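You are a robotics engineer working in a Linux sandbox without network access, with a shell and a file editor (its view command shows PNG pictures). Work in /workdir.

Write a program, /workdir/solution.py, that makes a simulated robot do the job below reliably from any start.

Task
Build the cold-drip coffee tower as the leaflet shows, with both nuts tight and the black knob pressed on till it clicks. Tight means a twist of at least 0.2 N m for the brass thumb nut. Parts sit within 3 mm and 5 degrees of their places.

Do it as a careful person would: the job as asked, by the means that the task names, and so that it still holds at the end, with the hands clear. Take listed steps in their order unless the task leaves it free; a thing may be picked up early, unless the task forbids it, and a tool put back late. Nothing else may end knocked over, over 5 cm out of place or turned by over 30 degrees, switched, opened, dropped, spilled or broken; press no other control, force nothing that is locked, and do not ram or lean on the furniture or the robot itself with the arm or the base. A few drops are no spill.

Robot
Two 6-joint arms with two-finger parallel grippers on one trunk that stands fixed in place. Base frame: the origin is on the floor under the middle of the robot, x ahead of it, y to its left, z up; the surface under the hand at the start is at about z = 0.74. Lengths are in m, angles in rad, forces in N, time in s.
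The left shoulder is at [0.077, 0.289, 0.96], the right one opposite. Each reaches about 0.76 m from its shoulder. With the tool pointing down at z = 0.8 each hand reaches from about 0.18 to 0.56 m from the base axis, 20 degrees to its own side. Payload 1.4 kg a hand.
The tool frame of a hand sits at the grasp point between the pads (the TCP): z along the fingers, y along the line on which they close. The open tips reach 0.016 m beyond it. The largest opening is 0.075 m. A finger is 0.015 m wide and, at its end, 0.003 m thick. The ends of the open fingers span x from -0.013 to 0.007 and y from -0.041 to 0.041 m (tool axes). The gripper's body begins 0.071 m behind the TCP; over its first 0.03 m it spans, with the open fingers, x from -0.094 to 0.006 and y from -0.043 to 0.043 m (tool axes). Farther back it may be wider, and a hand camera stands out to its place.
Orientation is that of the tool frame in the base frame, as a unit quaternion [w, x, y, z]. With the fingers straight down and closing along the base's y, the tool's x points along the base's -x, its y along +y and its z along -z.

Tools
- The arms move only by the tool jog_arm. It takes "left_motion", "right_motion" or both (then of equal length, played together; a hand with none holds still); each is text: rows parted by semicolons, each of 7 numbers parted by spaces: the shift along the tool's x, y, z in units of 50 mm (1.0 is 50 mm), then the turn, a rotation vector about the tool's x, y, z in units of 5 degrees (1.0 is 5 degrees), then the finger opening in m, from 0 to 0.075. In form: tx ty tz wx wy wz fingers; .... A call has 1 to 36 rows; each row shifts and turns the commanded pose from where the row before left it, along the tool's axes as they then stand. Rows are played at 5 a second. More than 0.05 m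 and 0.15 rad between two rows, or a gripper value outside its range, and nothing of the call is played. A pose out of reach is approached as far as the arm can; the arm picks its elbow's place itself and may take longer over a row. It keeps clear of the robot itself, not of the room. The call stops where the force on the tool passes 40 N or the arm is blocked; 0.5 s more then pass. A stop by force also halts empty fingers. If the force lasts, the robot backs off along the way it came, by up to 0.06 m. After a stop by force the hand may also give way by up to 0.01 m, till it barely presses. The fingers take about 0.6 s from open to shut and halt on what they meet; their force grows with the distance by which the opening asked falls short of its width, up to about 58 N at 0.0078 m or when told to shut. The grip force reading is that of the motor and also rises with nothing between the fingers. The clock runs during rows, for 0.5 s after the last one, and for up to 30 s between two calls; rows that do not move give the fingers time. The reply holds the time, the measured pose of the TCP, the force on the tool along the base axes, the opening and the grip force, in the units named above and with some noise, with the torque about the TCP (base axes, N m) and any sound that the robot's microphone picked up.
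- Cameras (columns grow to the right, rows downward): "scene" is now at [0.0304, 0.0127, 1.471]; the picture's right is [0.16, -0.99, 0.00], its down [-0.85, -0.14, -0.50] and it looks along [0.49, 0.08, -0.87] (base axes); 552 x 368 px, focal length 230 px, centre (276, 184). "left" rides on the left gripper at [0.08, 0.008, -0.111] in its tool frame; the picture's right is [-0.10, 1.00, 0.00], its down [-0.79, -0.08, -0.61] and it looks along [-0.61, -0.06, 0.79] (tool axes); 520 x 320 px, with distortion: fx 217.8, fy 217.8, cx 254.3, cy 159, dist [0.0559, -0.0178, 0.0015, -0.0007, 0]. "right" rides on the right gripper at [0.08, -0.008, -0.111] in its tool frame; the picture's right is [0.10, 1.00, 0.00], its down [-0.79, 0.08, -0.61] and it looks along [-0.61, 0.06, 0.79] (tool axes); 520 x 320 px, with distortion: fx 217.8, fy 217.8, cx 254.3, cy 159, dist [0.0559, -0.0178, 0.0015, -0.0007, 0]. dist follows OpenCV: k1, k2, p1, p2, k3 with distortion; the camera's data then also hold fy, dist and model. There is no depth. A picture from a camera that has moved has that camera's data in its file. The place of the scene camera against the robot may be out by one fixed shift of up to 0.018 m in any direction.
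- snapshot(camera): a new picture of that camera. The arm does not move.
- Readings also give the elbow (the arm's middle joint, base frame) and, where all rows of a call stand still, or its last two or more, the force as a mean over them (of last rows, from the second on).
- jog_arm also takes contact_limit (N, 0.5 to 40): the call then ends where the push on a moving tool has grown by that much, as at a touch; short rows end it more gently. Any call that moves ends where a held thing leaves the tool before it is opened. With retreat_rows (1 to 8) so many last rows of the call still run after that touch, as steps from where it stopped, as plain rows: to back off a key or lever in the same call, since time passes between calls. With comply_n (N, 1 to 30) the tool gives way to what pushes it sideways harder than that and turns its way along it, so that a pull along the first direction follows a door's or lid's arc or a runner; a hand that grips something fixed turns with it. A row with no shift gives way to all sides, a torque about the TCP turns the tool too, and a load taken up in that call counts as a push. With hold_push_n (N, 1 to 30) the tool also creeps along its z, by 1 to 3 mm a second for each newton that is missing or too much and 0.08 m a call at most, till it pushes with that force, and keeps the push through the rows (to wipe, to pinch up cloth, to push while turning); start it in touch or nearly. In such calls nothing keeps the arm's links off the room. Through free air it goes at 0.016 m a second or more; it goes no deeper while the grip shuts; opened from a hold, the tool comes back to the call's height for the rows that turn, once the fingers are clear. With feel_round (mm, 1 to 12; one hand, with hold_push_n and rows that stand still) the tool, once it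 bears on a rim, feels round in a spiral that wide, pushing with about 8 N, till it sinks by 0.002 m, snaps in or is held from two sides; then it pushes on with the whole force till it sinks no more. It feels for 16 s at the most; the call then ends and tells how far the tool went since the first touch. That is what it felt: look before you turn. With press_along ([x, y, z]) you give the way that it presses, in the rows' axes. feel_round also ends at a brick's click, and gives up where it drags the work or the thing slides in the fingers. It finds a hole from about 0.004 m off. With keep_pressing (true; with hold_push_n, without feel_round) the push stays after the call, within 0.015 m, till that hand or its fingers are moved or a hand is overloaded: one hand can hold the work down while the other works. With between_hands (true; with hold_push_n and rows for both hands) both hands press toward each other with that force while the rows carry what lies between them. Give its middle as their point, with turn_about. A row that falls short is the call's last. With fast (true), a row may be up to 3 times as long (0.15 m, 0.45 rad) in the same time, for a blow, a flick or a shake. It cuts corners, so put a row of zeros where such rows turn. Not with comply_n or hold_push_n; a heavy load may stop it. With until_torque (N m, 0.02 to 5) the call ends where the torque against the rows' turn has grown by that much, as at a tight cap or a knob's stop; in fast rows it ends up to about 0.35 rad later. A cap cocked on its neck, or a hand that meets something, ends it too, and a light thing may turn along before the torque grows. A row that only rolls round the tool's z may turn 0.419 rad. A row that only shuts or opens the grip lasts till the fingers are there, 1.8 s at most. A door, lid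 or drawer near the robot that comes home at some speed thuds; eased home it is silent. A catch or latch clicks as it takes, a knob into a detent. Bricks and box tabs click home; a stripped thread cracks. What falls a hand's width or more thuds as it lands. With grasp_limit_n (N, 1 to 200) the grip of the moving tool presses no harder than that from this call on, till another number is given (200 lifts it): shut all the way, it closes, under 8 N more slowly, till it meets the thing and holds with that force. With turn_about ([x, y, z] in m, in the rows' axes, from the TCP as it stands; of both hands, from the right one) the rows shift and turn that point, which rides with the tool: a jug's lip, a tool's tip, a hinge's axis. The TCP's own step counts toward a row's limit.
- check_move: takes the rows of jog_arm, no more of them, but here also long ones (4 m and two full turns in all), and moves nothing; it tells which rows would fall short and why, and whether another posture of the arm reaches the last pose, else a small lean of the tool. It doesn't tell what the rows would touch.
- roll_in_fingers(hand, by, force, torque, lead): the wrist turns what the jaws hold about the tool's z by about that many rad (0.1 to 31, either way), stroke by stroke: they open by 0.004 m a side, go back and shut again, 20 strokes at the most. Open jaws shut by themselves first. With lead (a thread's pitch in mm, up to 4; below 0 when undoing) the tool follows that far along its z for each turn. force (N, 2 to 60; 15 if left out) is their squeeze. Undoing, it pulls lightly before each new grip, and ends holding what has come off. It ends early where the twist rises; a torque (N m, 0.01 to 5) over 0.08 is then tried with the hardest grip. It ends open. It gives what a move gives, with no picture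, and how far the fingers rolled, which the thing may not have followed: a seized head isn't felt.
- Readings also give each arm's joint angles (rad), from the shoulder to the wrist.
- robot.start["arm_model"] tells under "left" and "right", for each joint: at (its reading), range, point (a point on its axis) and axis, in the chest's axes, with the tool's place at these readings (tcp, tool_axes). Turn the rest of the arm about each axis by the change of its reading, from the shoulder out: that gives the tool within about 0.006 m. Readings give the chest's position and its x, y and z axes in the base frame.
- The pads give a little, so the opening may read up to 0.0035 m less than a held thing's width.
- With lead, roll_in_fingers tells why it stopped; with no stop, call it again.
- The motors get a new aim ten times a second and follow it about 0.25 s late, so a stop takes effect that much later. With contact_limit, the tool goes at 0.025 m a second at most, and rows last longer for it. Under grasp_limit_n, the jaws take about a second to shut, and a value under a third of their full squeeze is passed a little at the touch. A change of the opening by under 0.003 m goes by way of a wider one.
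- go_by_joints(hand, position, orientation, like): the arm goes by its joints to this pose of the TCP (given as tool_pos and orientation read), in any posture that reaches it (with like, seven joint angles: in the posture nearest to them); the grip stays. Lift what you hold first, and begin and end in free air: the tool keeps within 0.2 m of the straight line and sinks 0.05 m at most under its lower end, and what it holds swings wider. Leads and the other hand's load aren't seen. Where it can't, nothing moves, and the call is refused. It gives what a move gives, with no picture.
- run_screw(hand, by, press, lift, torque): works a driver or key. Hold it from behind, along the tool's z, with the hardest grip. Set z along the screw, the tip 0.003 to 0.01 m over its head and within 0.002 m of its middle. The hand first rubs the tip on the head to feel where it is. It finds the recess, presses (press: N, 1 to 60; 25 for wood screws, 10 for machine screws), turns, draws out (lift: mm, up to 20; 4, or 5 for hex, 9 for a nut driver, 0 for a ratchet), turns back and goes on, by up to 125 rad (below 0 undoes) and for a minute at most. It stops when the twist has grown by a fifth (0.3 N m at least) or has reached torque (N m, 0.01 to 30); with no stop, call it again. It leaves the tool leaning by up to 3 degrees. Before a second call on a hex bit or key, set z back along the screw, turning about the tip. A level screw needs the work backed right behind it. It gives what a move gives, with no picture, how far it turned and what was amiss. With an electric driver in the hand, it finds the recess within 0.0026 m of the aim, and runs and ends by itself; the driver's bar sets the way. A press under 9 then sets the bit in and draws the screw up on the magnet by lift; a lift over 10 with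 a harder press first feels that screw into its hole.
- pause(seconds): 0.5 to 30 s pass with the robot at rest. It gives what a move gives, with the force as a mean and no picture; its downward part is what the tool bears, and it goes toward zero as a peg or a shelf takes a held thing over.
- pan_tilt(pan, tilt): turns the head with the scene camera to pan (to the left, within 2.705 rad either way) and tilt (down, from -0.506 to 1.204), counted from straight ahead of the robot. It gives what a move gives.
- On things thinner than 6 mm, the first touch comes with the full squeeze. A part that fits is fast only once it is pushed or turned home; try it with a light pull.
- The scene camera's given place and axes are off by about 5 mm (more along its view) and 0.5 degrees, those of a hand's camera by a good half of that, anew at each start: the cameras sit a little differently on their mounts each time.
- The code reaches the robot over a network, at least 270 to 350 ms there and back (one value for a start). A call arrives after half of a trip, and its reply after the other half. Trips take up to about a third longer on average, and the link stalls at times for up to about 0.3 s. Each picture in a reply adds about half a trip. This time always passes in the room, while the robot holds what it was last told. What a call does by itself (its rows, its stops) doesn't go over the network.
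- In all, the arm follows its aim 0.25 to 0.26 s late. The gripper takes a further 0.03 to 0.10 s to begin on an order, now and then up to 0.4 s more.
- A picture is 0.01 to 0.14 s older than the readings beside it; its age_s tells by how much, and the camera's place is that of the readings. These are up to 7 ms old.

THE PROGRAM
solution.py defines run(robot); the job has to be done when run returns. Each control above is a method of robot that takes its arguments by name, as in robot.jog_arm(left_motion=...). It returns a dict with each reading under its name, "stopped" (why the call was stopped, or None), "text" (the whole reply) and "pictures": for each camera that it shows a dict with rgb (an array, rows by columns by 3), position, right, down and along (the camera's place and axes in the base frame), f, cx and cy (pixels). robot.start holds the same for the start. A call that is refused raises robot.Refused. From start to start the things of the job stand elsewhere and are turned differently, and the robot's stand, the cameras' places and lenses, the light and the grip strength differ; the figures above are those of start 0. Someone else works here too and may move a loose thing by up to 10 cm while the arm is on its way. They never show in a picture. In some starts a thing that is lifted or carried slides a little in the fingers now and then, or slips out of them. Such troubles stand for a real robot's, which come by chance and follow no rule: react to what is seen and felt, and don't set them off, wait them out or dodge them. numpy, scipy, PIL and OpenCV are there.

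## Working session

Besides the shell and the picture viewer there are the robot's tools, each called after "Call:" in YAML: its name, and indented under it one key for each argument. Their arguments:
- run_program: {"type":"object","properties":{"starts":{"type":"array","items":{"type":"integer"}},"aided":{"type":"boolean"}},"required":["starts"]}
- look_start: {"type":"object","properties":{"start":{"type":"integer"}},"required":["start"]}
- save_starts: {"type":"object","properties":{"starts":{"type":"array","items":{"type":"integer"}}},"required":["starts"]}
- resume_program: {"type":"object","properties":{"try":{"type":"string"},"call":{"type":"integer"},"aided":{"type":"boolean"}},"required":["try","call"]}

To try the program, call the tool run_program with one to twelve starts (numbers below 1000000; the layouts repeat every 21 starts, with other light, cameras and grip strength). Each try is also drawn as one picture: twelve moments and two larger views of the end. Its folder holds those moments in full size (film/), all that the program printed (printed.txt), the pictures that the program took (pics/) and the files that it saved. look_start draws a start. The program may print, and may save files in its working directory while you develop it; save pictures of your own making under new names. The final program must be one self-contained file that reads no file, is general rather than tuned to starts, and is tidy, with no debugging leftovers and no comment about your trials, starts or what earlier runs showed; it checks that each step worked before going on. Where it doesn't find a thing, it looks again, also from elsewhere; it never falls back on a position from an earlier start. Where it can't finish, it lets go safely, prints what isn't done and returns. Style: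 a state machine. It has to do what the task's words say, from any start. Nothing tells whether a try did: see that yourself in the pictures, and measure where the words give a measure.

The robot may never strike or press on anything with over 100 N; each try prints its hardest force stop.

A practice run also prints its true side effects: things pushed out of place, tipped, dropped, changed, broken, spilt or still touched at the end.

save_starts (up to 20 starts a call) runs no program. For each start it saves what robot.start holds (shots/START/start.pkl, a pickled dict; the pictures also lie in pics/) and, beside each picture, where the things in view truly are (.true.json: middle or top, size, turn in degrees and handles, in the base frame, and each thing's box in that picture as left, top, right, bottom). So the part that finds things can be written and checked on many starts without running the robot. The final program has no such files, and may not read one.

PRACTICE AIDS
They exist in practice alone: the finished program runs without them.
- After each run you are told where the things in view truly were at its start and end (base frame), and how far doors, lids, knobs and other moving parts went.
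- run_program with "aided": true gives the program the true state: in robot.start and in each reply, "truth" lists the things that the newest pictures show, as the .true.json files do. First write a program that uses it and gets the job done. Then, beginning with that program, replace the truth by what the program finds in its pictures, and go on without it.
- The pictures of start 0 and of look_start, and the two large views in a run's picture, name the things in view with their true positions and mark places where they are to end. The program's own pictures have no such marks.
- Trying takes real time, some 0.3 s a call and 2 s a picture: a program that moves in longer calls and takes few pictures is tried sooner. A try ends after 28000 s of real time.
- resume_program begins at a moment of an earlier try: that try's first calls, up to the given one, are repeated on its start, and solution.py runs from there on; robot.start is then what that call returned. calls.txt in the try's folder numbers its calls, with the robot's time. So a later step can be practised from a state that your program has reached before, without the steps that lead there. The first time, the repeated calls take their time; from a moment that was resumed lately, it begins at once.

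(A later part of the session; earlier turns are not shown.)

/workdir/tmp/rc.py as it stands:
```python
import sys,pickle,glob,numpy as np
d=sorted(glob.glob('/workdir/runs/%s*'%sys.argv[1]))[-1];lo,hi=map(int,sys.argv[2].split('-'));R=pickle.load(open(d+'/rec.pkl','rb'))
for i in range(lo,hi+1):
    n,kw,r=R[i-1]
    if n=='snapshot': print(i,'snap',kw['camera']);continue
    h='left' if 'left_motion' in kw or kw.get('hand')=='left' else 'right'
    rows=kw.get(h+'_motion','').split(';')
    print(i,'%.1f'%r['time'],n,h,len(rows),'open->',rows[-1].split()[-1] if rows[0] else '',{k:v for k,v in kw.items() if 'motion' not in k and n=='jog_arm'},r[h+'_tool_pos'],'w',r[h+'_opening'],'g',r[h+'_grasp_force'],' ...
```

View /workdir/runs/034_start51/film.png

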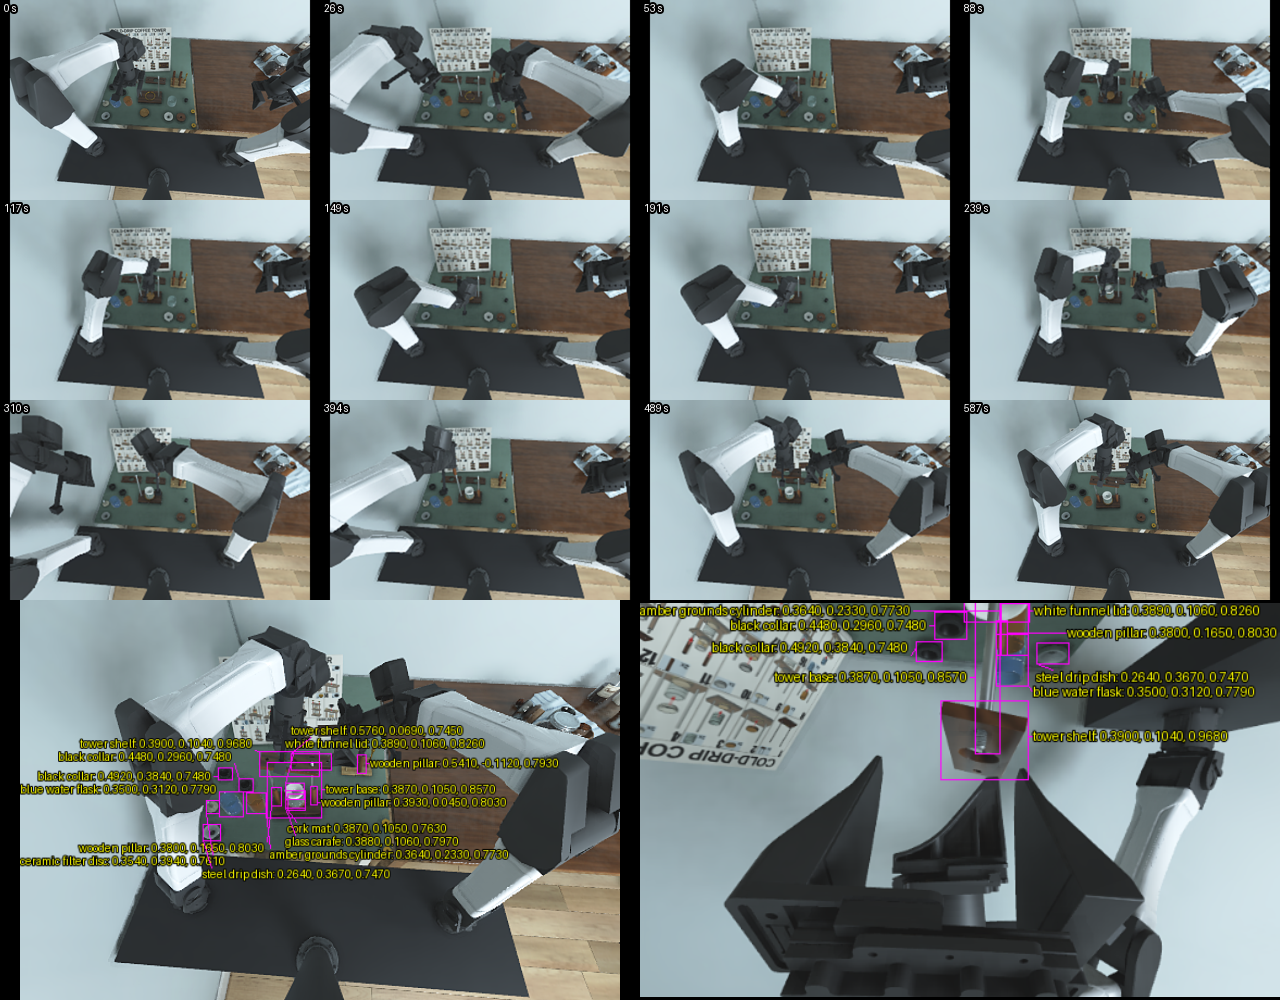

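View /workdir/runs/034_start48/film.png

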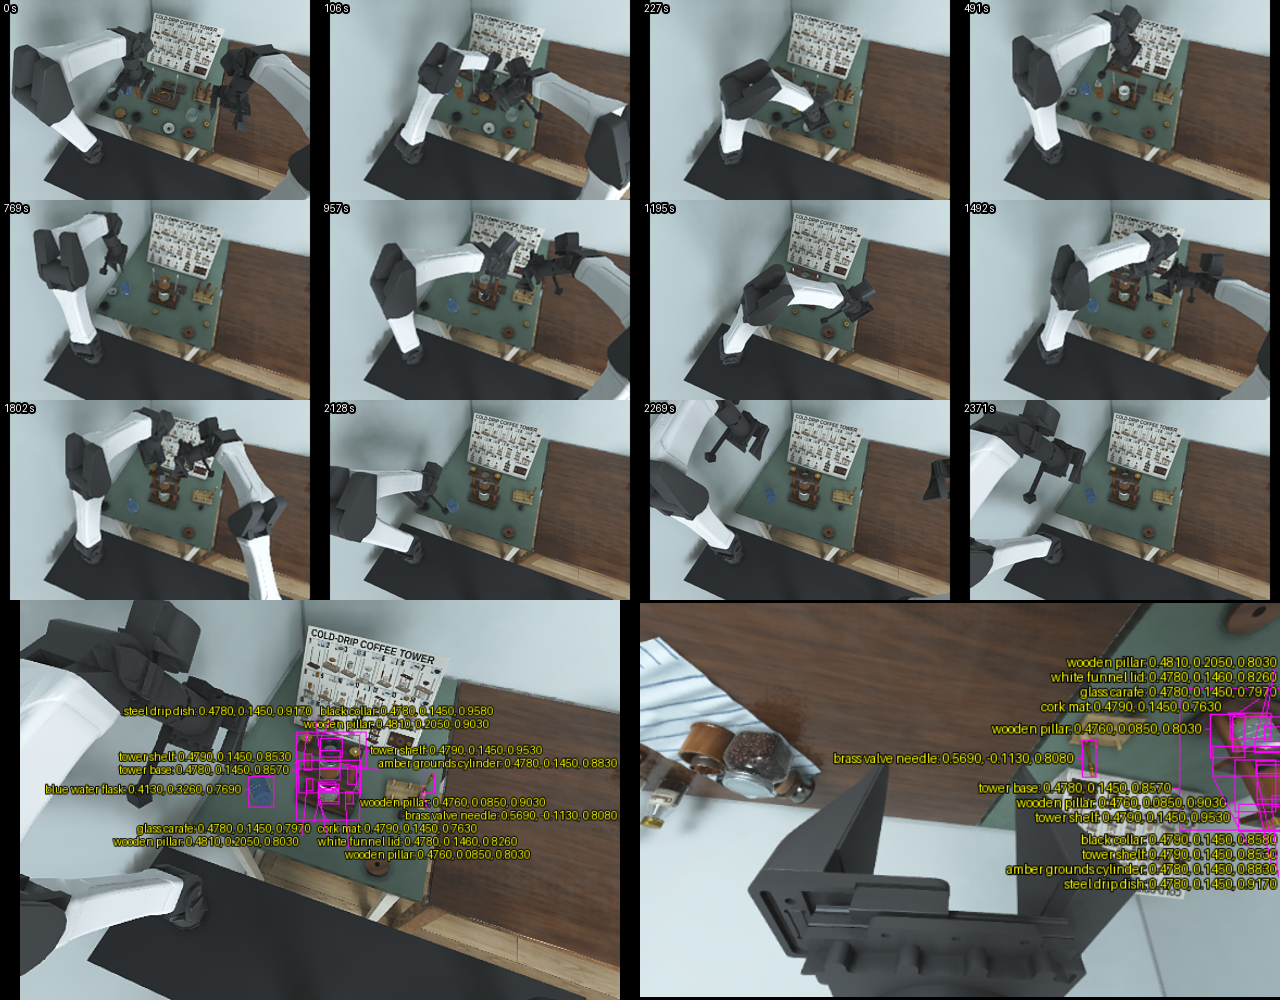

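```bash
cd /workdir; python3 tmp/rc.py 034_start51 196-228 | cut -c1-220; grep -n "rod\|ROD" src/b_shapes.py src/c_parts.py | cut -c1-220
```

```text
196 467.1 jog_arm left 8 open-> 0.004000 {} [0.5734, 0.2573, 0.7654] w 0.0049 g 0.1 F [-0.2, 0.1, -0.3] T [0.0, -0.03, 0.02]  
197 468.7 jog_arm left 4 open-> 0.004000 {} [0.5711, 0.256, 0.7621] w 0.0049 g 0.0 F [-0.4, -0.6, -1.5] T [0.04, -0.01, -0.02]  
198 474.8 jog_arm left 2 open-> 0.050000 {'grasp_limit_n': 20} [0.5713, 0.2562, 0.7623] w 0.0306 g 0.1 F [1.0, 0.0, 0.2] T [0.11, 0.08, 0.0]  
199 477.2 jog_arm left 8 open-> 0.050000 {} [0.5695, 0.2567, 0.7828] w 0.0307 g 0.0 F [0.3, -0.9, -1.4] T [-0.01, -0.01, 0.01]  
200 483.6 jog_arm left 25 open-> 0.050000 {} [0.4214, 0.0948, 1.0137] w 0.0308 g 0.1 F [-0.1, -0.1, 0.2] T [-0.02, 0.01, 0.0]  
201 489.3 jog_arm right 23 open-> 0.075000 {} [0.4087, -0.0132, 1.0084] w 0.075 g 0.0 F [0.2, -0.7, -0.3] T [-0.01, -0.02, -0.03]  
202 snap right
203 snap left
204 493.2 jog_arm left 7 open-> 0.050000 {} [0.4219, 0.093, 1.0] w 0.0312 g 0.0 F [0.4, 0.3, -0.2] T [-0.04, -0.04, 0.04]  
205 snap right
206 snap left
207 496.3 jog_arm left 4 open-> 0.050000 {} [0.421, 0.0927, 0.9999] w 0.0312 g 0.1 F [-0.5, 0.5, -1.1] T [-0.01, 0.01, 0.01]  
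208 497.9 jog_arm left 4 open-> 0.050000 {} [0.4207, 0.0928, 0.9999] w 0.0311 g 0.1 F [0.4, 0.3, -1.1] T [-0.02, -0.03, -0.01]  
209 499.9 jog_arm left 6 open-> 0.050000 {} [0.421, 0.0925, 0.9955] w 0.0311 g 0.0 F [0.2, 0.7, 1.4] T [0.11, 0.03, -0.05]  
210 502.0 jog_arm left 6 open-> 0.050000 {} [0.4209, 0.0929, 0.9959] w 0.0311 g 0.0 F [2.0, -1.2, 2.9] T [-0.07, 0.04, -0.12]  
211 504.0 jog_arm left 6 open-> 0.050000 {} [0.4207, 0.0922, 0.9821] w 0.0311 g 0.1 F [1.8, 0.1, 1.2] T [0.06, 0.02, -0.07]  
212 508.6 jog_arm left 19 open-> 0.050000 {} [0.4881, 0.0933, 0.9661] w 0.0319 g 0.0 F [-0.7, 6.0, 24.3] T [0.59, 0.39, -0.42]  
213 510.6 jog_arm left 6 open-> 0.050000 {} [0.4299, 0.0917, 0.9699] w 0.0331 g 0.1 F [-2.2, 1.7, 2.4] T [-0.16, -0.54, -0.09]  
214 515.3 jog_arm left 19 open-> 0.050000 {} [0.4259, 0.0932, 0.9685] w 0.0332 g 0.1 F [-0.7, -0.7, 6.6] T [-0.07, -0.39, 0.12]  
215 519.9 jog_arm left 19 open-> 0.050000 {} [0.4202, 0.0931, 0.9658] w 0.0331 g 0.0 F [-2.3, -1.3, 9.7] T [0.02, -0.2, 0.08]  
216 snap right
217 snap left
218 524.8 jog_arm left 10 open-> 0.050000 {} [0.4092, 0.0999, 0.9821] w 0.0331 g 0.1 F [-1.2, 1.1, -3.9] T [-0.06, -0.08, 0.01]  
219 525.9 go_by_joints left 1 open->  {} [0.4081, 0.1002, 0.9809] w 0.0331 g 0.0 F [-0.2, 0.8, -2.7] T [-0.25, -0.16, -0.05]  
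220 526.9 go_by_joints right 1 open->  {} [0.4077, -0.0137, 1.0079] w 0.075 g 0.0 F [0.2, -0.2, -1.0] T [-0.04, 0.02, 0.02]  
221 snap right
222 snap left
223 531.5 jog_arm left 8 open-> 0.050000 {} [0.4041, 0.1013, 0.9857] w 0.033 g 0.0 F [-0.3, 1.0, -7.7] T [-0.19, -0.16, -0.02]  
224 532.5 go_by_joints left 1 open->  {} [0.4033, 0.1015, 0.9843] w 0.033 g 0.0 F [-1.1, 0.6, -1.9] T [-0.21, -0.18, -0.03]  
225 533.6 go_by_joints right 1 open->  {} [0.4077, -0.0137, 1.0079] w 0.075 g 0.1 F [0.0, 0.6, 0.4] T [-0.02, -0.03, 0.0]  
226 snap right
227 snap left
228 538.2 jog_arm left 8 open-> 0.050000 {} [0.4039, 0.1, 0.9871] w 0.0331 g 0.1 F [0.5, 0.1, -6.5] T [-0.18, -0.19, -0.05]  
src/c_parts.py:5:ROD_X, ROD_TOP, THREAD_END = 60, 234, 217
src/c_parts.py:11:def rod(x):
src/c_parts.py:14:            Turned([(0, THREAD_END, -1), (4, THREAD_END, 1), (4, 232, 0), (2.5, ROD_TOP, 0), (0, ROD_TOP, -1)], (x, 0),
src/c_parts.py:21:             *rod(-ROD_X), *rod(ROD_X)],
src/c_parts.py:27:    "shelf": [slab(152, 58.4, 0, 9.8, holes=[(0, 19.2), (-ROD_X, 4.5), (ROD_X, 4.5)]), bore(19.2, 0, 9.8),
src/c_parts.py:28:              bore(4.5, 0, 9.8, (-ROD_X, 0)), bore(4.5, 0, 9.8, (ROD_X, 0))],
```

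```bash
cd /workdir; cat src/c_parts.py; sed -n 100,198p src/b_shapes.py
```

```text
# ---------------------------------------------------------------- the parts and the robot's own body

ROD_X, ROD_TOP, THREAD_END = 60, 234, 217
PEGS = [(-24, -24), (24, -24), (-24, 24), (24, 24)]
SOCKET, SOCKET_TOP, RACK_TOP = (60.7, 0), 38, 8
IN_SOCKET = Pose(np.array([*SOCKET, SOCKET_TOP - 25]) * MM)


def rod(x):
    """The polished shaft, whose highlights pass for edges, and the dull thread."""
    return [Turned([(0, 18, -1), (4, 18, 0), (4, THREAD_END, 0), (0, THREAD_END, -1)], (x, 0), trust=0.2),
            Turned([(0, THREAD_END, -1), (4, THREAD_END, 1), (4, 232, 0), (2.5, ROD_TOP, 0), (0, ROD_TOP, -1)], (x, 0),
                   trust=2)]


SHAPES = {
    "base": [slab(158.5, 92.5, 7, 17.7, fitted="top"), slab(160, 92.5, 7, 16, fitted="foot"),
             slab(163, 95, 1.5, 5, fitted="foot"), Turned([(34.5, 18, 1), (34.5, 23, 1), (31, 23, 1), (31, 18, 1)]),
             *rod(-ROD_X), *rod(ROD_X)],
    "cork": [Turned([(0, 0, -1), (29.8, 0, 0), (29.8, 9.2, 1), (0, 10, -1)])],
    "carafe": [Turned([(0, 0, -1), (29, 1, 1), (29, 57.5, 1), (26.5, 57.5, 0), (26.5, 4, -1), (0, 4, -1)])],
    "funnel": [Turned([(8, 0, -1), (24, 0, -1), (24, 6, -1), (28.7, 6, 1), (29, 14.5, 1), (25, 15, -1), (7.7, 3.3, 1),
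                       (8, 0, -1)])],
    "pillar": [Turned([(4.6, 0, -1), (8.8, 0, 1), (8.8, 89.5, 1), (4.6, 89.8, 1), (4.6, 0, -1)])],
    "shelf": [slab(152, 58.4, 0, 9.8, holes=[(0, 19.2), (-ROD_X, 4.5), (ROD_X, 4.5)]), bore(19.2, 0, 9.8),
              bore(4.5, 0, 9.8, (-ROD_X, 0)), bore(4.5, 0, 9.8, (ROD_X, 0))],
    "collar": [Turned([(16, 0, -1), (18.5, 0, -1), (18.5, 7.8, -1), (24.8, 7.8, 1), (24.8, 15.7, 1), (16.6, 16, 1),
                       (16, 0, -1)])],
    "amber": [Turned([(0, 0, -1), (12, 0, 1), (12, 16, -1), (26, 17.5, 1), (26, 65.5, 1), (23.7, 65.5, 0),
                      (23.7, 20, -1), (0, 20, -1)])],
    "filter": [Turned([(0, 0, -1), (21.4, 0, 0), (21.4, 5, 1), (3, 5, -1), (3, 31, -1), (5.8, 31, 0), (6, 42.5, 1),
                       (0, 43, -1)])],
    "dish": [Turned([(8, 0, -1), (21, 0, -1), (21, 5.3, -1), (25.7, 5.3, 1), (26, 13.5, 1), (22, 14, -1), (8.7, 2.7, 1),
                     (8, 0, -1)])],
    "flask": [Turned([(0, 0, -1), (12, 0, 1), (12, 16, -1), (29, 17, 1), (29, 77.5, 1), (26.8, 77.5, 0),
                      (26.8, 20, -1), (0, 20, -1)])],
    "lid": [Turned([(6, 0, -1), (24, 0, -1), (24, 5.2, -1), (29, 5.2, 0), (29, 11.8, 1), (6.2, 12.1, 1), (6, 0, -1)])],
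    "nut": [Turned([(4, 0, -1), (8.2, 0, 1), (8.2, 3.3, -1), (12.8, 3.3, 1), (12.9, 12.3, 1), (3.9, 12.5, 1), (4, 0, -1)])],
    "knob": [Turned([(0, 0, -1), (8.4, 0, 1), (9.5, 6.3, 0), (11.7, 13.2, 0), (11.6, 22.8, 0), (8.6, 26.8, 0),
                     (4, 27.8, 0), (0, 28, -1)])],
    "needle": [Turned([(0, 0, -1), (2.5, 0, -1), (2.5, 25, -1), (7, 25, 0), (7, 29.5, 1), (3, 29.5, 0), (3, 79.5, 0),
                       (5.6, 79.5, 0), (5.6, 91, 1), (3.2, 91, 0), (3.2, 103, 0), (1.8, 105, 0), (0, 105, -1)])],
    "rack": [slab(114.5, 84.5, 1, 7.5, (16.2, 0)),
             Turned([(0, RACK_TOP, -1), (8.5, RACK_TOP, 0), (8.5, SOCKET_TOP, 0), (0, SOCKET_TOP, -1)], SOCKET)],
    "leaflet": [Block([(x, y, z) for x in (-210.5, 210.5) for y, z in ((3, 0), (0, 4), (148, 260), (152, 0))],
                      [(1, 5), (1, 2), (5, 6), (2, 6)])],
}


def finger_section(z, far, near, thickness):
    return [(x, y, z) for x in (far, near) for y in (0, thickness)]


def mirrored(corners, side):
    return np.array(corners, float) * [1, side, 1]


FINGER_SECTIONS = [finger_section(16, -4, 7.5, 3), finger_section(0, -18, 8, 4.5), finger_section(-16, -28, 8.3, 7.5),
                   finger_section(-40, -48, 8.4, 18.5), finger_section(-51, -86, 8.5, 24.5),
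                   finger_section(-67, -88, 8.5, 25.5)]
SLIDERS = {"slider": [(x, y, z) for x in (-2, 10) for y in (-35, 23) for z in (-66, -76)],
           "plain": [(x, y, z) for x in (-98, -86) for y in (-35, 23) for z in (-66, -76)]}
FINGER_WIRES = {
    "plain": [(-39.2, 0, -32.7), (-18.2, 0, -1.4), (-13.2, 0, 4.6), (-6.7, 0, 12.1), (8.5, 21.7, -53.3),
              (8.4, 7.3, -18.8), (8.1, 5.0, -9.6), (8.0, 2.5, 5.5), (7.1, 22.0, -64.7), (-4.4, 19.1, -66.7)],
    "slider": [(-33.7, 0, -27.6), (-17.8, 0, 0.4), (-14.0, 0, 4.9), (-7.5, 0, 12.4), (8.3, 22.5, -53.9),
               (8.4, 7.7, -19.0), (8.1, 5.5, -9.8), (8.0, 2.8, 5.2), (6.6, 23.0, -55.5), (6.0, 23.5, -67.4),
               (9.7, -28.9, -66.4), (9.9, -12.9, -66.6), (8.3, -34.7, -75.3), (5.1, -35.0, -71.1)],
}
PALM = Block([(x, y, z) for x in (-94, 7) for y in (-43, 43) for z in (-71, -101)])
MOTOR = Limb(np.array([-0.044, 0, -0.11]), np.array([-0.044, 0, -0.18]), 0.033)
PLATE = Block([(x, y, z) for x in (-110, 155) for y in (-425, 425) for z in (780, 850)])
TRUNK = [PLATE, Limb(np.array([-0.01, 0, 0.85]), np.array([-0.01, 0, 1.4]), 0.04),
         *[Limb(shoulder(hand) - 0.1 * UP, shoulder(hand), 0.055) for hand in SIDE]]


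def finger_pieces(side, kind):
    blocks = [a + b for a, b in zip(FINGER_SECTIONS, FINGER_SECTIONS[1:])] + [SLIDERS[kind]]
    return [Block(mirrored(corners, side)) for corners in blocks] + [Wires(mirrored(FINGER_WIRES[kind], side))]


def hand_pieces(hand):
    lens = np.array([0.08, 0.008 * SIDE[hand], -0.111])
    back = lens + [0.007, 0, -0.009]
    return [PALM, MOTOR, Limb(back - [0, 0.001, 0], back + [0, 0.001, 0], 0.021),
            Limb(back, np.array([0, 0, -0.12]), 0.01)]


def arm_limbs(hand, q):
    """Capsules (a, b, radius) around the upper arm, the forearm and the wrist with its motors."""
    _, points, axes = chain(hand, q)
    base, elbow, wrist, neck = (points[..., i, :] for i in (1, 2, 3, 4))
    across, outward = axes[..., 3, :], SIDE[hand] * axes[..., 4, :]
    knee = elbow + 0.05 * np.cross(unit(wrist - elbow), across)
    motor = neck + 0.062 * outward
    return [(base, elbow, 0.055), (elbow, knee, 0.055), (knee, wrist + 0.1 * (knee - wrist), 0.046),
            (wrist - 0.02 * across, wrist + 0.02 * across, 0.036), (wrist, neck, 0.036),
            (motor, motor + 0.3 * (wrist - neck), 0.042), (wrist, motor, 0.036)]

    solid = True

    def __init__(self, corners, lines=(), holes=()):
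        self.v, self.lines, self.holes = np.array(corners, float) * MM, lines, np.array(holes, float) * MM
        self.hull = ConvexHull(self.v)
        self.planes = self.hull.equations[np.unique(self.hull.equations.round(6), axis=0, return_index=True)[1]]
        self.centre, self.half = (self.v.min(0) + self.v.max(0)) / 2, np.ptp(self.v, axis=0) / 2
        self.bound = norm(self.v - self.centre).max()
        self.touching = abs(self.v @ self.planes[:, :3].T + self.planes[:, 3]) < 1e-6

    def edges(self, eye, step):
        out = [NO_EDGES]
        facing = self.planes @ [*eye, 1] > 0
        for i, j in self.lines:
            faces = self.touching[i] & self.touching[j]
            if (facing & faces).any():
                X = line_samples(self.v[i], self.v[j], step)
                out.append((X, 0 * X + unit(self.v[j] - self.v[i]), 0 * X + unit(self.planes[faces, :3].sum(0))))
        return tuple(np.concatenate(column) for column in zip(*out))

    def hides(self, X, eye):
        a, b = X @ self.planes[:, :3].T + self.planes[:, 3], self.planes @ [*eye, 1]
        t = a / np.where(abs(a - b) < 1e-12, 1e-12, a - b)
        enter, leave = np.where((a > 0) & (b <= 0), t, 0).max(1), np.where((a <= 0) & (b > 0), t, 1).min(1)
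        return ~((a > 0) & (b > 0)).any(1) & (enter < leave)

    def distance(self, X):
        gap = (X @ self.planes[:, :3].T + self.planes[:, 3]).max(-1)
        gap = np.where(gap > 0, np.maximum(gap, norm(np.maximum(abs(X - self.centre) - self.half, 0))), gap)
        for x, r in self.holes:
            gap = np.maximum(gap, r - np.hypot(X[..., 0] - x, X[..., 1]))
        return gap

    def skin(self, step):
        """Points on the surface, closest together along the edges."""
        out = [self.v]
        for i, j in zip(*np.nonzero(np.triu(self.touching.astype(int) @ self.touching.T >= 2, 1))):
            out.append(line_samples(self.v[i], self.v[j], step / 2))
        for a, b, c in self.v[self.hull.simplices]:
            n = int(max(norm(b - a), norm(c - a), norm(c - b)) / step) + 1
            s, t = np.nonzero(np.add.outer(np.arange(n), np.arange(n)) < n)
            out.append(a + np.outer(s + 0.3, b - a) / n + np.outer(t + 0.3, c - a) / n)
        X = np.vstack(out)
        edge_count = len(X) - sum(len(face) for face in out[-len(self.hull.simplices):])
        thinned = np.unique(np.round(X[edge_count:] / step), axis=0, return_index=True)[1]
        return np.vstack([X[:edge_count], X[edge_count:][thinned]])


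class Wires:
    """Straight edges that are fitted and cover nothing."""

    solid = False

    def __init__(self, ends):
        self.v = np.array(ends, float).reshape(-1, 2, 3) * MM

    def edges(self, eye, step):
        runs = [(line_samples(a, b, step), unit(b - a)) for a, b in self.v]
        X = np.vstack([run for run, _ in runs])
        return X, np.vstack([0 * run + along for run, along in runs]), 0 * X


class Limb:
    """A capsule between two points, in m."""

    solid = True

    def __init__(self, a, b, radius):
        self.a, self.run, self.radius = a, b - a, radius
        self.centre, self.bound = (a + b) / 2, norm(b - a) / 2 + radius

    def edges(self, eye, step):
        return NO_EDGES

    def hides(self, X, eye):
        ray = (eye - X)[:, None, :]
        beads = line_samples(self.a, self.a + self.run, self.radius / 2)[None] - X[:, None, :]
        t = np.clip((beads * ray).sum(2) / (ray * ray).sum(2), 0, 1)
        return (norm(beads - t[..., None] * ray) < self.radius).any(1)

    def distance(self, X):
        t = np.clip((X - self.a) @ self.run / (self.run @ self.run), 0, 1)
        return norm(X - self.a - t[..., None] * self.run) - self.radius

    def beads(self):
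        return np.vstack([self.a, line_samples(self.a, self.a + self.run, self.radius / 2), self.a + self.run])


def slab(length, width, low, high, at=(0, 0), fitted="top foot corners", holes=()):
    corners = [(at[0] + x * length / 2, at[1] + y * width / 2, z)
               for z in (low, high) for x, y in ((-1, -1), (1, -1), (1, 1), (-1, 1))]
    lines = {"foot": [(i, (i + 1) % 4) for i in range(4)], "top": [(i + 4, (i + 1) % 4 + 4) for i in range(4)],
             "corners": [(i, i + 4) for i in range(4)]}
    return Block(corners, [line for name in fitted.split() for line in lines[name]], holes)


def bore(radius, low, high, at=(0, 0)):
    return Turned([(radius + 1, high, -1), (radius, high, 1), (radius, low, -1)], at, solid=False)
```

```bash
cd /workdir; for r in runs/031_start47 runs/031_start60 runs/031_start63 runs/031_start46 runs/034_start48 runs/034_start49 runs/034_start50 runs/034_start51; do echo == $r; awk '/PLAN lower shelf/{f=1} /PLAN lower collar/{f=0} f' $r/log.txt | grep -E "PLAN|enter|press|lower |lower2|width" | cut -c1-120 | head -n 12; done
```

```text
== runs/031_start47
340 716 PLAN lower shelf left 20 0.98 1.43 12 6 0
352 753 width 29.50 0.0
362 777 enter [ 0.8  0.1 -5.5] [-0.9  0.  -0.7]
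363 779 press [  0.5   0.3 -11. ] [ 2.8 -1.3  0.9]
364 784 lower [0.  0.4 0.6] [ 0.5 -0.1  2.2]
365 786 lower2 [-0.2  0.3  0.5] [ 1.6 -2.   4.3]
371 793 CHECK lower shelf 0.57 [ 0.6 -0.5 -0.5] 0.29 0.71
== runs/031_start60
441 916 PLAN lower shelf left 40 0.43 1.11 6 -83 0
451 951 width 30.80 0.1
462 978 enter [ 0.4 -0.7 -3.5] [-0.9 -1.4 -0.6]
463 980 press [ -0.5   0.2 -12.6] [ 3.  -1.6  0.5]
464 985 lower [-0.2 -1.2  1.2] [ 0.7 -0.3  1.8]
465 987 lower2 [-0.4 -1.3  1.5] [ 2.7 -0.7  2.4]
469 993 CHECK lower shelf 0.73 [-0.1 -0.8  0.1] 0.15 0.78
== runs/031_start63
208 485 PLAN lower shelf left 25 0.23 0.56 0 5 0
219 523 width 30.30 0.1
236 557 enter [ 0.9 -0.7  0.7] [-4.1  3.4  1.6]
237 559 press [-0.7 -0.6 -5.7] [ 2.4 -2.3  0.8]
238 561 press [  0.2   0.4 -15.3] [-0.4  1.5  0.2]
239 565 lower [ 0.5 -0.   1.1] [-0.8  0.8  4.6]
240 567 lower2 [ 0.5 -0.2  1. ] [ 1.6 -1.7  2.6]
244 572 CHECK lower shelf 0.70 [-0.7 -0.5 -0.2] 0.50 0.75
== runs/031_start46
180 421 PLAN lower shelf left 25 0.17 0.48 0 -2 0
192 459 width 30.00 0.0
202 482 enter [-0.6 -0.1 -4.3] [-2.1  0.5 -1.5]
203 484 press [ -0.5   0.5 -10.6] [ 2.6 -1.9  0. ]
204 489 lower [ 1.2 -1.3  4.1] [0.7 0.3 0.6]
205 491 lower2 [ 0.4  0.2 -0.7] [-0.8  0.2  4.6]
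209 496 CHECK lower shelf 0.75 [-0.1  0.1 -0.1] 1.12 0.74
== runs/034_start48
176 429 PLAN lower shelf left 30 0.36 0.78 -30 -19 0
184 452 PLAN lower shelf left 30 0.36 0.78 -30 -19 0
197 481 width 30.50 0.0
208 508 enter [-0.2  0.  -0.4] [-0.7  0.4 -0.2]
209 510 press [-0.1 -0.5 -9.3] [ 3.1 -1.3 -0.6]
210 514 lower [ 0.7 -0.8  4.2] [0.4 0.8 1.3]
211 516 lower2 [ 0.8 -0.9  1.7] [0.2 0.4 3.1]
217 524 CHECK lower shelf 0.74 [-0.3 -0.4  0.2] 0.68 0.78
== runs/034_start49
178 424 PLAN lower shelf left 15 0.15 0.45 -6 -3 0
195 468 width 29.00 0.1
204 492 enter [ 0.9 -0.5 -2.8] [-0.9  0.9  0.2]
205 494 press [  0.3   0.7 -11.2] [ 3.7 -1.9  0.3]
206 498 lower [ 0.2 -1.7  0.5] [-1.1  0.2  0.4]
207 500 lower2 [ 0.6  0.5 -0.5] [-1.8  0.8  0.8]
211 506 CHECK lower shelf 0.73 [-1.   0.7 -0.4] 0.58 0.74
== runs/034_start50
177 420 PLAN lower shelf left 25 0.66 0.88 0 8 0
191 462 width 30.40 0.2
201 486 enter [ 0.2  0.1 -5.9] [-1.5  0.5 -0.6]
202 488 press [ -0.8  -0.1 -10.8] [ 2.7 -1.2  0.2]
203 493 lower [1.  0.3 1.5] [0.5 0.3 1.1]
204 495 lower2 [0.8 0.2 1.2] [ 1.9 -0.8  2.2]
208 500 CHECK lower shelf 0.60 [-0.5 -0.4  0. ] 0.28 0.76
== runs/034_start51
185 436 PLAN lower shelf left 25 0.48 0.80 6 7 0
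198 475 width 30.60 0.1
209 500 enter [ 0.4 -0.5 -1. ] [0.2 0.7 1.4]
210 502 press [ 0.9 -0.3 -1. ] [ 2.  -1.2  2.9]
211 504 press [  0.3  -0.6 -14.4] [1.8 0.1 1.2]
212 509 lower [73.5 -2.3 97.8] [-0.7  6.  24.3]
213 511 lower2 [10.4 -1.8 99.6] [-2.2  1.7  2.4]
214 515 lower2 [ 5.4 -0.7 98.2] [-0.7 -0.7  6.6]
215 520 lower2 [-0.   0.5 95.1] [-2.3 -1.3  9.7]
```

```bash
cd /workdir/dev; python3 show.py 034_start51 202-222 raw; python3 -c "
from PIL import Image; print(Image.open('../tmp/a.png').size)"
```

```text
(1560, 960)
```

View /workdir/tmp/a.png

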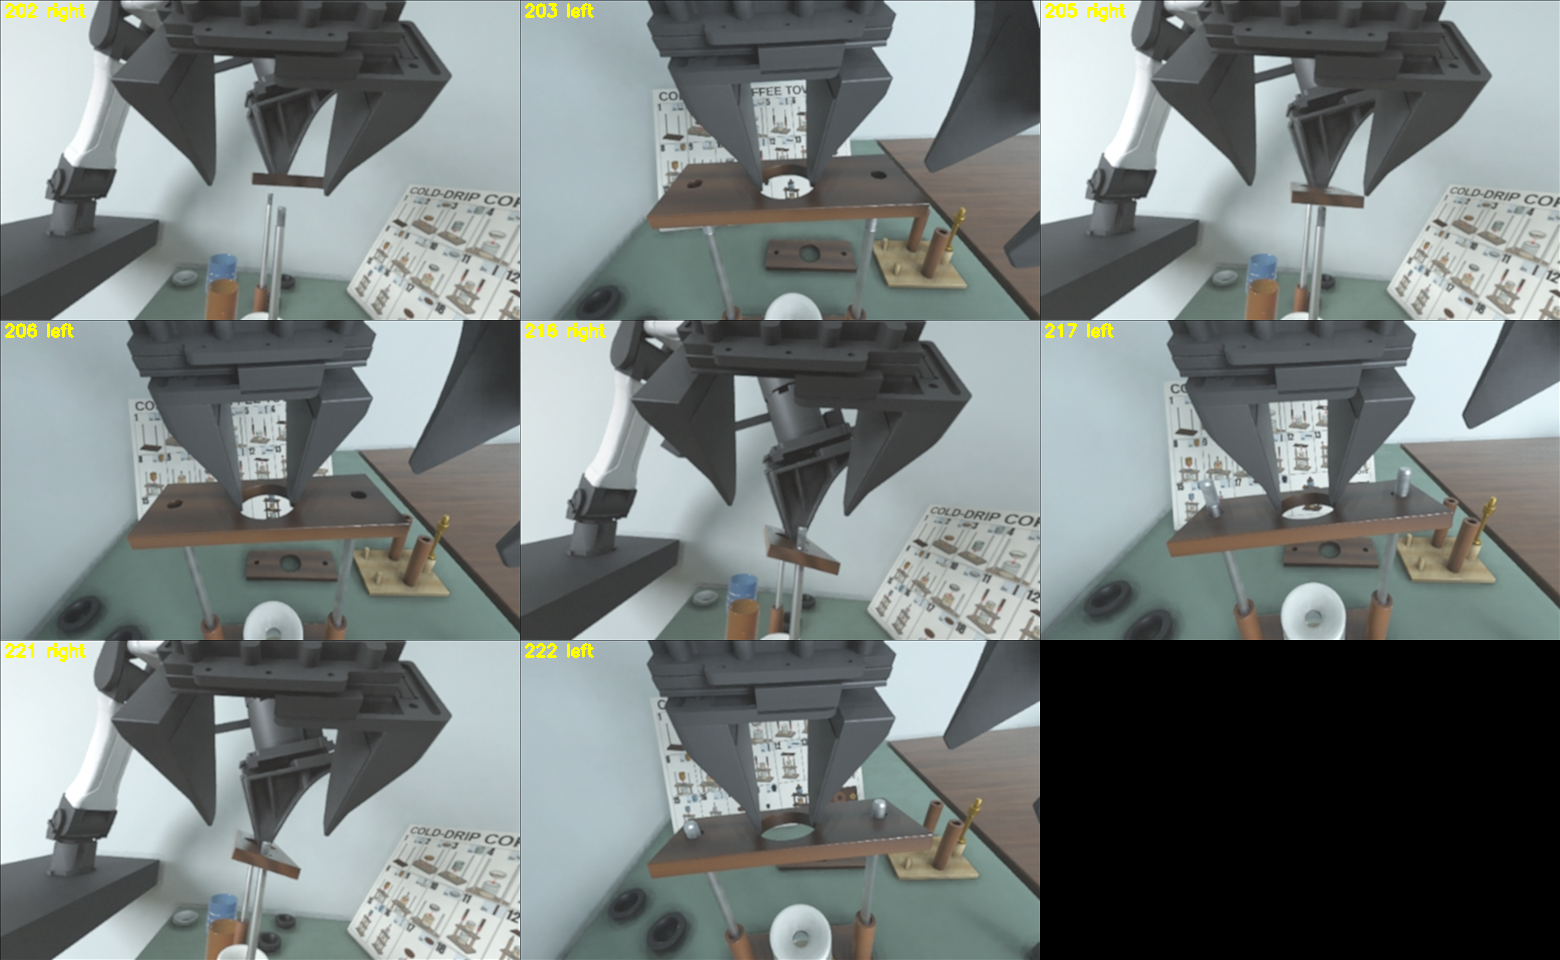

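```bash
cd /workdir; cat src/i_plan.py
```

```text
# ---------------------------------------------------------------- what goes where, and how it is held

class Grip:
    """How a kind of part is held, in mm: its width there, and the height of the fingertips or of the pads' middle.

    The fingertips may land on the tower while the part is still short of its seat by drop, or more if they hold it low.
    """

    def __init__(self, width, tips=None, pads=None, pitches=(-10, 45), force=20, lift=25, drop=0, inside=False):
        self.width, self.tips, self.pads, self.force = width * MM, tips, pads, force
        self.pitches = np.arange(pitches[0], pitches[1] + 1, 5) * DEG
        self.lift, self.drop, self.inside = lift * MM, drop * MM, inside
        self.opening = 0.004 if inside else min(self.width + 0.016, OPEN)
        self.release = self.width if inside else self.width + 0.001
        self.shut = self.width + 0.02 if inside else 0

    def tool(self, pitch):
        """The tool's pose in the part's frame."""
        R = aim(0, pitch)
        if self.pads:
            return Pose(MM * (self.pads * UP - R @ [0, 0, 5]), R)
        across = 1.75 + 3.5 * np.sin(pitch)
        sunk = max((7.5 - across) * np.sin(pitch), (-4 - across) * np.sin(pitch))
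        return Pose(MM * ((self.tips + sunk) * UP - R @ [across, 0, 16]), R)


GRIPS = {
    "cork": Grip(59.4, tips=4.7, drop=0.3, pitches=(-20, 60)), "carafe": Grip(58, pads=44, pitches=(0, 60)),
    "funnel": Grip(57.6, tips=5.5, drop=0.5, pitches=(-20, 60)),
    "pillar": Grip(17.6, pads=77, pitches=(20, 80), force=30, lift=55), "shelf": Grip(30, tips=1.5, inside=True),
    "collar": Grip(49.6, tips=7, drop=1), "amber": Grip(52, pads=52, pitches=(0, 70)), "filter": Grip(12, tips=33),
    "dish": Grip(51.6, tips=5, drop=0.5, pitches=(-10, 50)), "nut": Grip(26, tips=3.5, pitches=(15, 50)),
    "flask": Grip(58, pads=63, pitches=(0, 70)), "needle": Grip(11.2, pads=86, pitches=(25, 80), lift=40),
    "lid": Grip(58, tips=4.5, drop=1), "knob": Grip(23.3, pads=20, pitches=(15, 60), force=40),
}
ANY_PITCH = np.arange(-45, 101, 5) * DEG
YAWS = np.arange(-180, 180, 6) * DEG
HOVER = 0.016
FAIR = 4
GRAZE = 0.001
NUT_SPAN = 0.048


class Job:
    """One part's place in the base's frame, in mm.

    The part is above the tower from clear above that place on, goes into a narrow mouth at entry above it,
    and has some play in the part that hosts it. A job with a spot only sets a part aside there.
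    """

    def __init__(self, name, kind, x=0, z=0, entry=0, host=None, play=0, clear=0, spot=None):
        self.name, self.kind, self.host, self.spot = name, kind, host, spot
        self.place, self.entry, self.play, self.grip = np.array([x, 0, z]) * MM, entry * MM, play * MM, GRIPS[kind]
        self.clear = max(clear, entry) * MM
        self.body, self.plan, self.done, self.doubtful, self.visits = None, None, False, False, 0
        self.fast = bool(spot) or kind not in ("nut", "knob")
        self.on_rods = not spot and kind in ("pillar", "shelf", "nut")


def leaflet_jobs():
    def on_rods(name, kind, z):
        return [Job(f"{name} {n}", kind, x, z, ROD_TOP - z) for n, x in ((1, -ROD_X), (2, ROD_X))]

    return [Job("cork mat", "cork", 0, 18, 5), Job("carafe", "carafe", 0, 28, play=5),
            Job("funnel lid", "funnel", 0, 79.5, 6, "carafe", 1.5), *on_rods("lower pillar", "pillar", 18),
            Job("lower shelf", "shelf", 0, 108, 126), Job("lower collar", "collar", 0, 110, 8, "lower shelf"),
            Job("amber cylinder", "amber", 0, 110, 16, "lower collar", 1),
            Job("filter disc", "filter", 0, 130, 45.5, "amber cylinder", 1),
            Job("drip dish", "dish", 0, 170, 5.5, "amber cylinder", 1), *on_rods("upper pillar", "pillar", 118),
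            Job("upper shelf", "shelf", 0, 208, 26), *on_rods("nut", "nut", 218),
            Job("upper collar", "collar", 0, 210, 8, "upper shelf"),
            Job("water flask", "flask", 0, 210, 16, "upper collar", 1),
            Job("needle", "needle", 0, 205, 25, "water flask", clear=82.5), Job("wooden lid", "lid", 0, 282, 28, "needle"),
            Job("knob", "knob", 0, 296, 14, "needle")]


def height_of(body, pose=Pose()):
    return max(top_of(piece, pose) for piece in body.pieces if piece.solid)


def half_width(piece):
    return piece.radius if isinstance(piece, Turned) else piece.bound


def radius_of(body):
    return max(map(half_width, body.pieces))


def lowest_tip(tool):
    return tool.outward(np.array(FINGER_SECTIONS[0]) * MM)[:, 2].min()


def clearing_height(body, pose, tool):
    """How far the tool rises from its hold until the fingertips are well above the part."""
    return height_of(body, pose) - lowest_tip(tool) + 0.012


def stance(pose):
    """A part's frame without any turn about its own axis; upright unless the part lies on its side."""
    return Pose(pose.p, rot(unit(np.cross(UP, pose.R[:, 2])) * pose.tilt * lying(pose)))


class Take:
    """A hand and its hold on a part, with the cost of taking the part so at each heading of the tool."""

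    def __init__(self, body, hand, pitch, hold, yaws, costs):
        self.body, self.hand, self.pitch, self.hold, self.yaws, self.costs = body, hand, pitch, hold, yaws, costs


class Plan:
    """A job with the take that serves it, and the tool's headings where it takes the part and where it leaves it.

    The tool makes up for a share (righting) of the part's tilt in the fingers, and can swing both ways by sweep.
    """

    def __init__(self, job, take, take_yaw, leave_yaw, sweep, take_cost, cost):
        self.job, self.body, self.hand, self.pitch, self.hold = job, take.body, take.hand, take.pitch, take.hold
        self.take_yaw, self.leave_yaw, self.sweep, self.take_cost, self.cost = take_yaw, leave_yaw, sweep, take_cost, cost
        self.righting, self.origin = 1, None

    def tool(self, frame, yaw):
        return frame @ Pose(R=turn(2, yaw)) @ self.hold


def least_gap(room, tools, hand, shifts, gap, landing=False):
    """Lessens each gap that is still open to the least one at these shifts of the tool."""
    gap = gap.copy()
    for shift in shifts:
        live = gap > -GRAZE
        if live.any():
            gap[live] = np.minimum(gap[live], room.gap(tools.shifted(shift)[live], hand, landing))
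    return gap


def way_out_gap(room, tools, hand, gap):
    """The same for the best of some straight ways up and back from each pose."""
    back, best = np.cross(tools.R[..., 1], -UP), 0 * gap - 1
    for rise in (np.pi / 2, 0.9, 0.1):
        along = np.cos(rise) * back + np.sin(rise) * UP
        wanted = np.where(best < np.minimum(gap, 0.012), gap, -1)
        first = least_gap(room, tools, hand, [0.035 * along, 0.07 * along], wanted)
        out = room.gap(tools.shifted(0.07 * along), hand) >= 0.02 if (first > -GRAZE).any() else False
        rest = least_gap(room, tools, hand, [0.1 * along, 0.13 * along], np.where(out, -1, first))
        best = np.maximum(best, np.where(out, first, rest))
    return best


def column_costs(room, tools, stages, allowance=0.0, leeway=0.05):
    """For each tool pose, the cost of going straight up and then away; stages are (hand's shape, heights, landing).

    The allowance is taken off each gap, and the joints should keep some leeway from their stops.
    """
    gap, play = np.full(len(tools.p), WIDE), np.ones(len(tools.p))
    for _, heights, _ in stages:
        for height in (min(heights), max(heights)):
            play = np.minimum(play, joint_room(room.world.readings_for(room.hand, tools.shifted(height * UP))))
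    gap[play <= JOINT_MARGIN] = -1
    for hand, heights, landing in stages:
        gap = least_gap(room, tools, hand, np.outer(heights, UP), gap, landing)
    gap = way_out_gap(room, tools.shifted(heights[-1] * UP), hand, gap) - allowance
    q = room.world.readings_for(room.hand, tools)
    cost = (0.009 / (np.maximum(gap, 0) + 0.002)) ** 2 + (leeway / np.maximum(play, 0.01)) ** 2
    cost += 0.1 * (q[:, 4] - np.pi / 2) ** 2 + 0.05 * q[:, 5] ** 2 + 0.15 * q[:, 5] ** 4
    return np.where(gap > 0, cost, np.inf)


def steps_up(height):
    return np.linspace(0, height, int(height / 0.02) + 2)


def holds(frame, grip, pitch):
    """Holds with the headings that they allow: any on an upright part, else along it with the tips off the table."""
    if not lying(frame):
        return [(grip.tool(pitch), YAWS)]
    found = []
    for yaw in np.arctan2(frame.R[1, 2], frame.R[0, 2]) + np.array([0, np.pi]):
        turned = frame @ Pose(R=turn(2, yaw))
        tool = turned @ grip.tool(pitch)
        if tool.R[2, 2] < -0.3:
            tool = tool.shifted(max(TABLE_Z + 0.002 - lowest_tip(tool), 0) * UP)
            found.append((turned.inverse() @ tool, np.array([yaw])))
    return found


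def takes(world, body, pitches):
    """The ways in which either hand can take the body."""
    grip, frame, found = GRIPS[body.kind], stance(world.pose(body)), []
    for hand in SIDE:
        room, empty = Room(world, hand, [body], alone=True), Hand(world, hand, grip.opening)
        for pitch in pitches:
            for hold, yaws in holds(frame, grip, pitch):
                tools = frame @ Pose(R=turn(2, yaws)) @ hold
                clear, full = clearing_height(body, frame, tools[0]), Hand(world, hand, grip.width, body, hold.inverse())
                costs = column_costs(room, tools, [(empty, steps_up(clear), True), (full, [grip.lift], False),
                                                   (empty, [clear], False)])
                if np.isfinite(costs).any():
                    found.append(Take(body, hand, pitch, hold, yaws, costs))
    return found


def leave_costs(world, take, job, seat, yaws):
    """The costs of setting the part down at these headings. Only square to the rods do the fingers slide between them."""
    tools = Pose(seat.p + job.grip.drop * UP, turn(2, yaws)) @ take.hold
    top = max(job.clear + HOVER, clearing_height(take.body, Pose(), take.hold))
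    askew = abs(wrap(yaws - seat.yaw - np.pi / 2, np.pi)) > 2 * DEG
    return column_costs(Room(world, take.hand, [take.body], alone=True), tools,
                        [(Hand(world, take.hand, job.grip.release), steps_up(top), True)],
                        np.where(askew, 2 * MM, -GRAZE), 0.14)


def free_sweep(world, take, point, yaws):
    """How far the tool can swing both ways about the vertical through the point, from each heading."""
    tools = Pose(point, turn(2, yaws)) @ take.hold
    q = world.readings_for(take.hand, tools)
    free = (joint_room(q) > 0.15) & (abs(q[:, 4] - np.pi / 2) < 1.15)
    free &= Room(world, take.hand, alone=True).gap(tools, Hand(world, take.hand, NUT_SPAN), landing=True) > 0.006
    apart = abs(wrap(yaws[:, None] - yaws[~free]))
    return np.maximum(apart.min(1) - (YAWS[1] - YAWS[0]), 0)


def plans(world, job, seat, options):
    """Those of the takes that can also set their part on the seat."""
    found = []
    for take in options:
        if take.body.round:
            best = np.full(len(YAWS), take.costs.argmin())
            starts, costs, ends = take.yaws[best], take.costs[best], wrap(YAWS + seat.yaw)
        else:
            starts, costs = np.tile(take.yaws, 2), np.tile(take.costs, 2)
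            ends = starts + wrap(seat.yaw - world.pose(take.body).yaw, np.pi) + np.repeat([0, np.pi], len(take.yaws))
        leave, sweep = leave_costs(world, take, job, seat, ends), 0 * ends
        if job.kind == "nut" and not job.spot:
            sweep = free_sweep(world, take, seat.p + job.entry * UP, ends)
            leave = np.where(sweep > 0.5, leave + 8 / np.maximum(sweep, 0.5), np.inf)
        total = costs + 0.4 * leave + 0.8 * (take.pitch - 0.2) ** 2
        i = total.argmin()
        if np.isfinite(total[i]):
            found.append(Plan(job, take, starts[i], ends[i], sweep[i], costs[i], total[i]))
    return found


def free_spots(world, body):
    """A few places on the table with much room around them, near the body and within easy reach."""
    X = grid_points(0.004)[::5, ::5].reshape(-1, 3)
    room = world.table.inside(X)
    for _, piece, pose in world.pieces([other for other in world.present() if other is not body]):
        room = np.minimum(room, np.min([piece.distance(pose.inward(X + height * UP)) for height in (0, 0.04)], 0))
    room -= radius_of(body)
    reach = np.min([norm((X - shoulder(hand))[:, :2]) for hand in SIDE], 0)
    merit = np.minimum(room, 0.05) - 0.05 * norm(X - world.pose(body).p) - 0.3 * np.maximum(abs(reach - 0.35) - 0.06, 0)
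    merit[(room < 0.015) | (X[:, 0] < 0.27) | (norm(X - world.pose(body).p) < 0.04)] = -1
    spots = []
    while len(spots) < 5 and merit.max() > -1:
        spots.append(X[merit.argmax()])
        merit[norm(X - spots[-1]) < 0.08] = -1
    return [standing(x, y, 0 if body.round else world.pose(body).yaw) for x, y, _ in spots]


def aside_plans(world, body, options, origin=None):
    """For some free spots, the best plan that sets the body upright there; the needle stands in its socket."""
    if body.kind == "needle":
        spots, entry = [world.pose(rack) @ IN_SOCKET for rack in world.of_kind("rack")], 25
    else:
        spots, entry = free_spots(world, body) + [origin] * bool(origin), 0
    options = sorted(options, key=lambda take: take.costs.min())[:8]
    found = [plans(world, Job(f"{body.kind} aside", body.kind, entry=entry, spot=spot), spot, options) for spot in spots]
    return [min(some, key=lambda plan: plan.cost) for some in found if some]


def blockers(world, body):
    """The fewest loose neighbours that have to go before the body can be taken with ease."""
    def easy():
        return any(take.costs.min() < FAIR for take in takes(world, body, ANY_PITCH))

    def apart(other):
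        return norm(world.pose(other).p - world.pose(body).p)

    near = [other for other in world.present() if other.parent is None and other.kind in GRIPS and 0 < apart(other) < 0.17]
    for other in near:
        other.known = False
    needed = []
    if easy():
        for other in sorted(near, key=apart, reverse=True):
            other.known = True
            if not easy():
                other.known = False
                needed.append(other)
    for other in near:
        other.known = True
    return needed[::-1]


def best_plan(world, job, seat, parts, failed):
    """The cheapest plan for the job; where the part is hard to take, one that first sets it or a neighbour aside."""
    def direct(body):
        return plans(world, job, seat, takes(world, body, job.grip.pitches))

    def cost(plan):
        alike = [other for other in failed if (other.body, other.hand) == (plan.body, plan.hand)]
        return plan.cost + sum(3 / (1 + ((plan.pitch - other.pitch) / 0.2) ** 2) for other in alike)

    def hard():
        return not any(plan.take_cost < FAIR for plan in found)

    found = [plan for body in parts for plan in direct(body)]
    for body in parts if hard() else ():
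        for plan in aside_plans(world, body, takes(world, body, ANY_PITCH)):
            saved = world.save()
            body.parent, body.pose = None, plan.job.spot
            plan.cost += 2 + min((onward.cost for onward in direct(body)), default=np.inf)
            world.restore(saved)
            found += [plan] * bool(np.isfinite(plan.cost))
    for other in blockers(world, parts[0]) if hard() else ():
        clearing = [plan for plan in aside_plans(world, other, takes(world, other, ANY_PITCH))
                    if plan.take_cost < FAIR and norm(plan.job.spot.p - world.pose(parts[0]).p) > 0.13]
        if clearing:
            return min(clearing, key=cost)
    return min(found, key=cost, default=None)


def lookout(world, hand, tool):
    """A free pose well above this one, from which the hand's camera sees what is about."""
    back = np.cross(tool.R[:, 1], -UP)
    poses = tool.shifted(np.array([length * (np.cos(rise) * back + np.sin(rise) * UP)
                                   for length in (0.09, 0.07, 0.12, 0.05, 0.03, 0) for rise in (1.57, 1.1, 0.6)]))
    return poses[np.minimum(Room(world, hand).gap(poses, Hand(world, hand, OPEN)), 0.015).argmax()]


def watching_poses(world, hand, points, worker_ways, elsewhere):
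    """Poses from which this hand's camera sees the points from the side, clear of the other hand's work, best first."""
    worker = OTHER[hand]
    target, lens = points.mean(0), world.mount(hand)
    distance, pitch, yaw = (a.ravel() for a in np.meshgrid((0.25, 0.3, 0.36, 0.44), np.arange(10, 71, 15) * DEG, YAWS[::2]))
    sight = aim(yaw, pitch + 30 * DEG)[..., 2]
    tools = Pose(target - distance[:, None] * sight - aim(yaw, pitch) @ lens.p, aim(yaw, pitch))
    own = unit((target - (worker_ways[0] @ world.mount(worker)).p)[:2])
    merit = (0.1 + (sight[:, 0] * own[1] - sight[:, 1] * own[0]) ** 2) / distance ** 1.5
    if elsewhere:
        merit *= np.minimum(norm((tools @ lens).p - world.camera_pose(hand).p) / 0.2, 1) ** 3
    now, ahead = world.posture(), []
    for tool in worker_ways:
        world.set_posture({worker: (world.readings_for(worker, tool), world.arms[worker].opening)})
        ahead.append(world.robot_pieces(worker))
    world.set_posture(now)
    room = Room(world, hand, extra=sum(ahead, []))
    merit *= np.minimum(tools.p[:, 2], (tools @ lens).p[:, 2]) > TABLE_Z + 0.115
    merit[merit > 0] *= room.gap(tools[merit > 0], Hand(world, hand, OPEN)) > 0.022
    covers = ahead[0] + world.pieces([body for body in world.present() if body.parent != worker])
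    best = [i for i in np.argsort(-merit)[:25] if merit[i] > 0]
    for i in best:
        eye = (tools[i] @ lens).p
        merit[i] *= 0.05 + 1 - hidden(points + 0.035 * unit(eye - points), eye, covers).mean()
    return [tools[i] for i in sorted(best, key=lambda i: -merit[i])]
```

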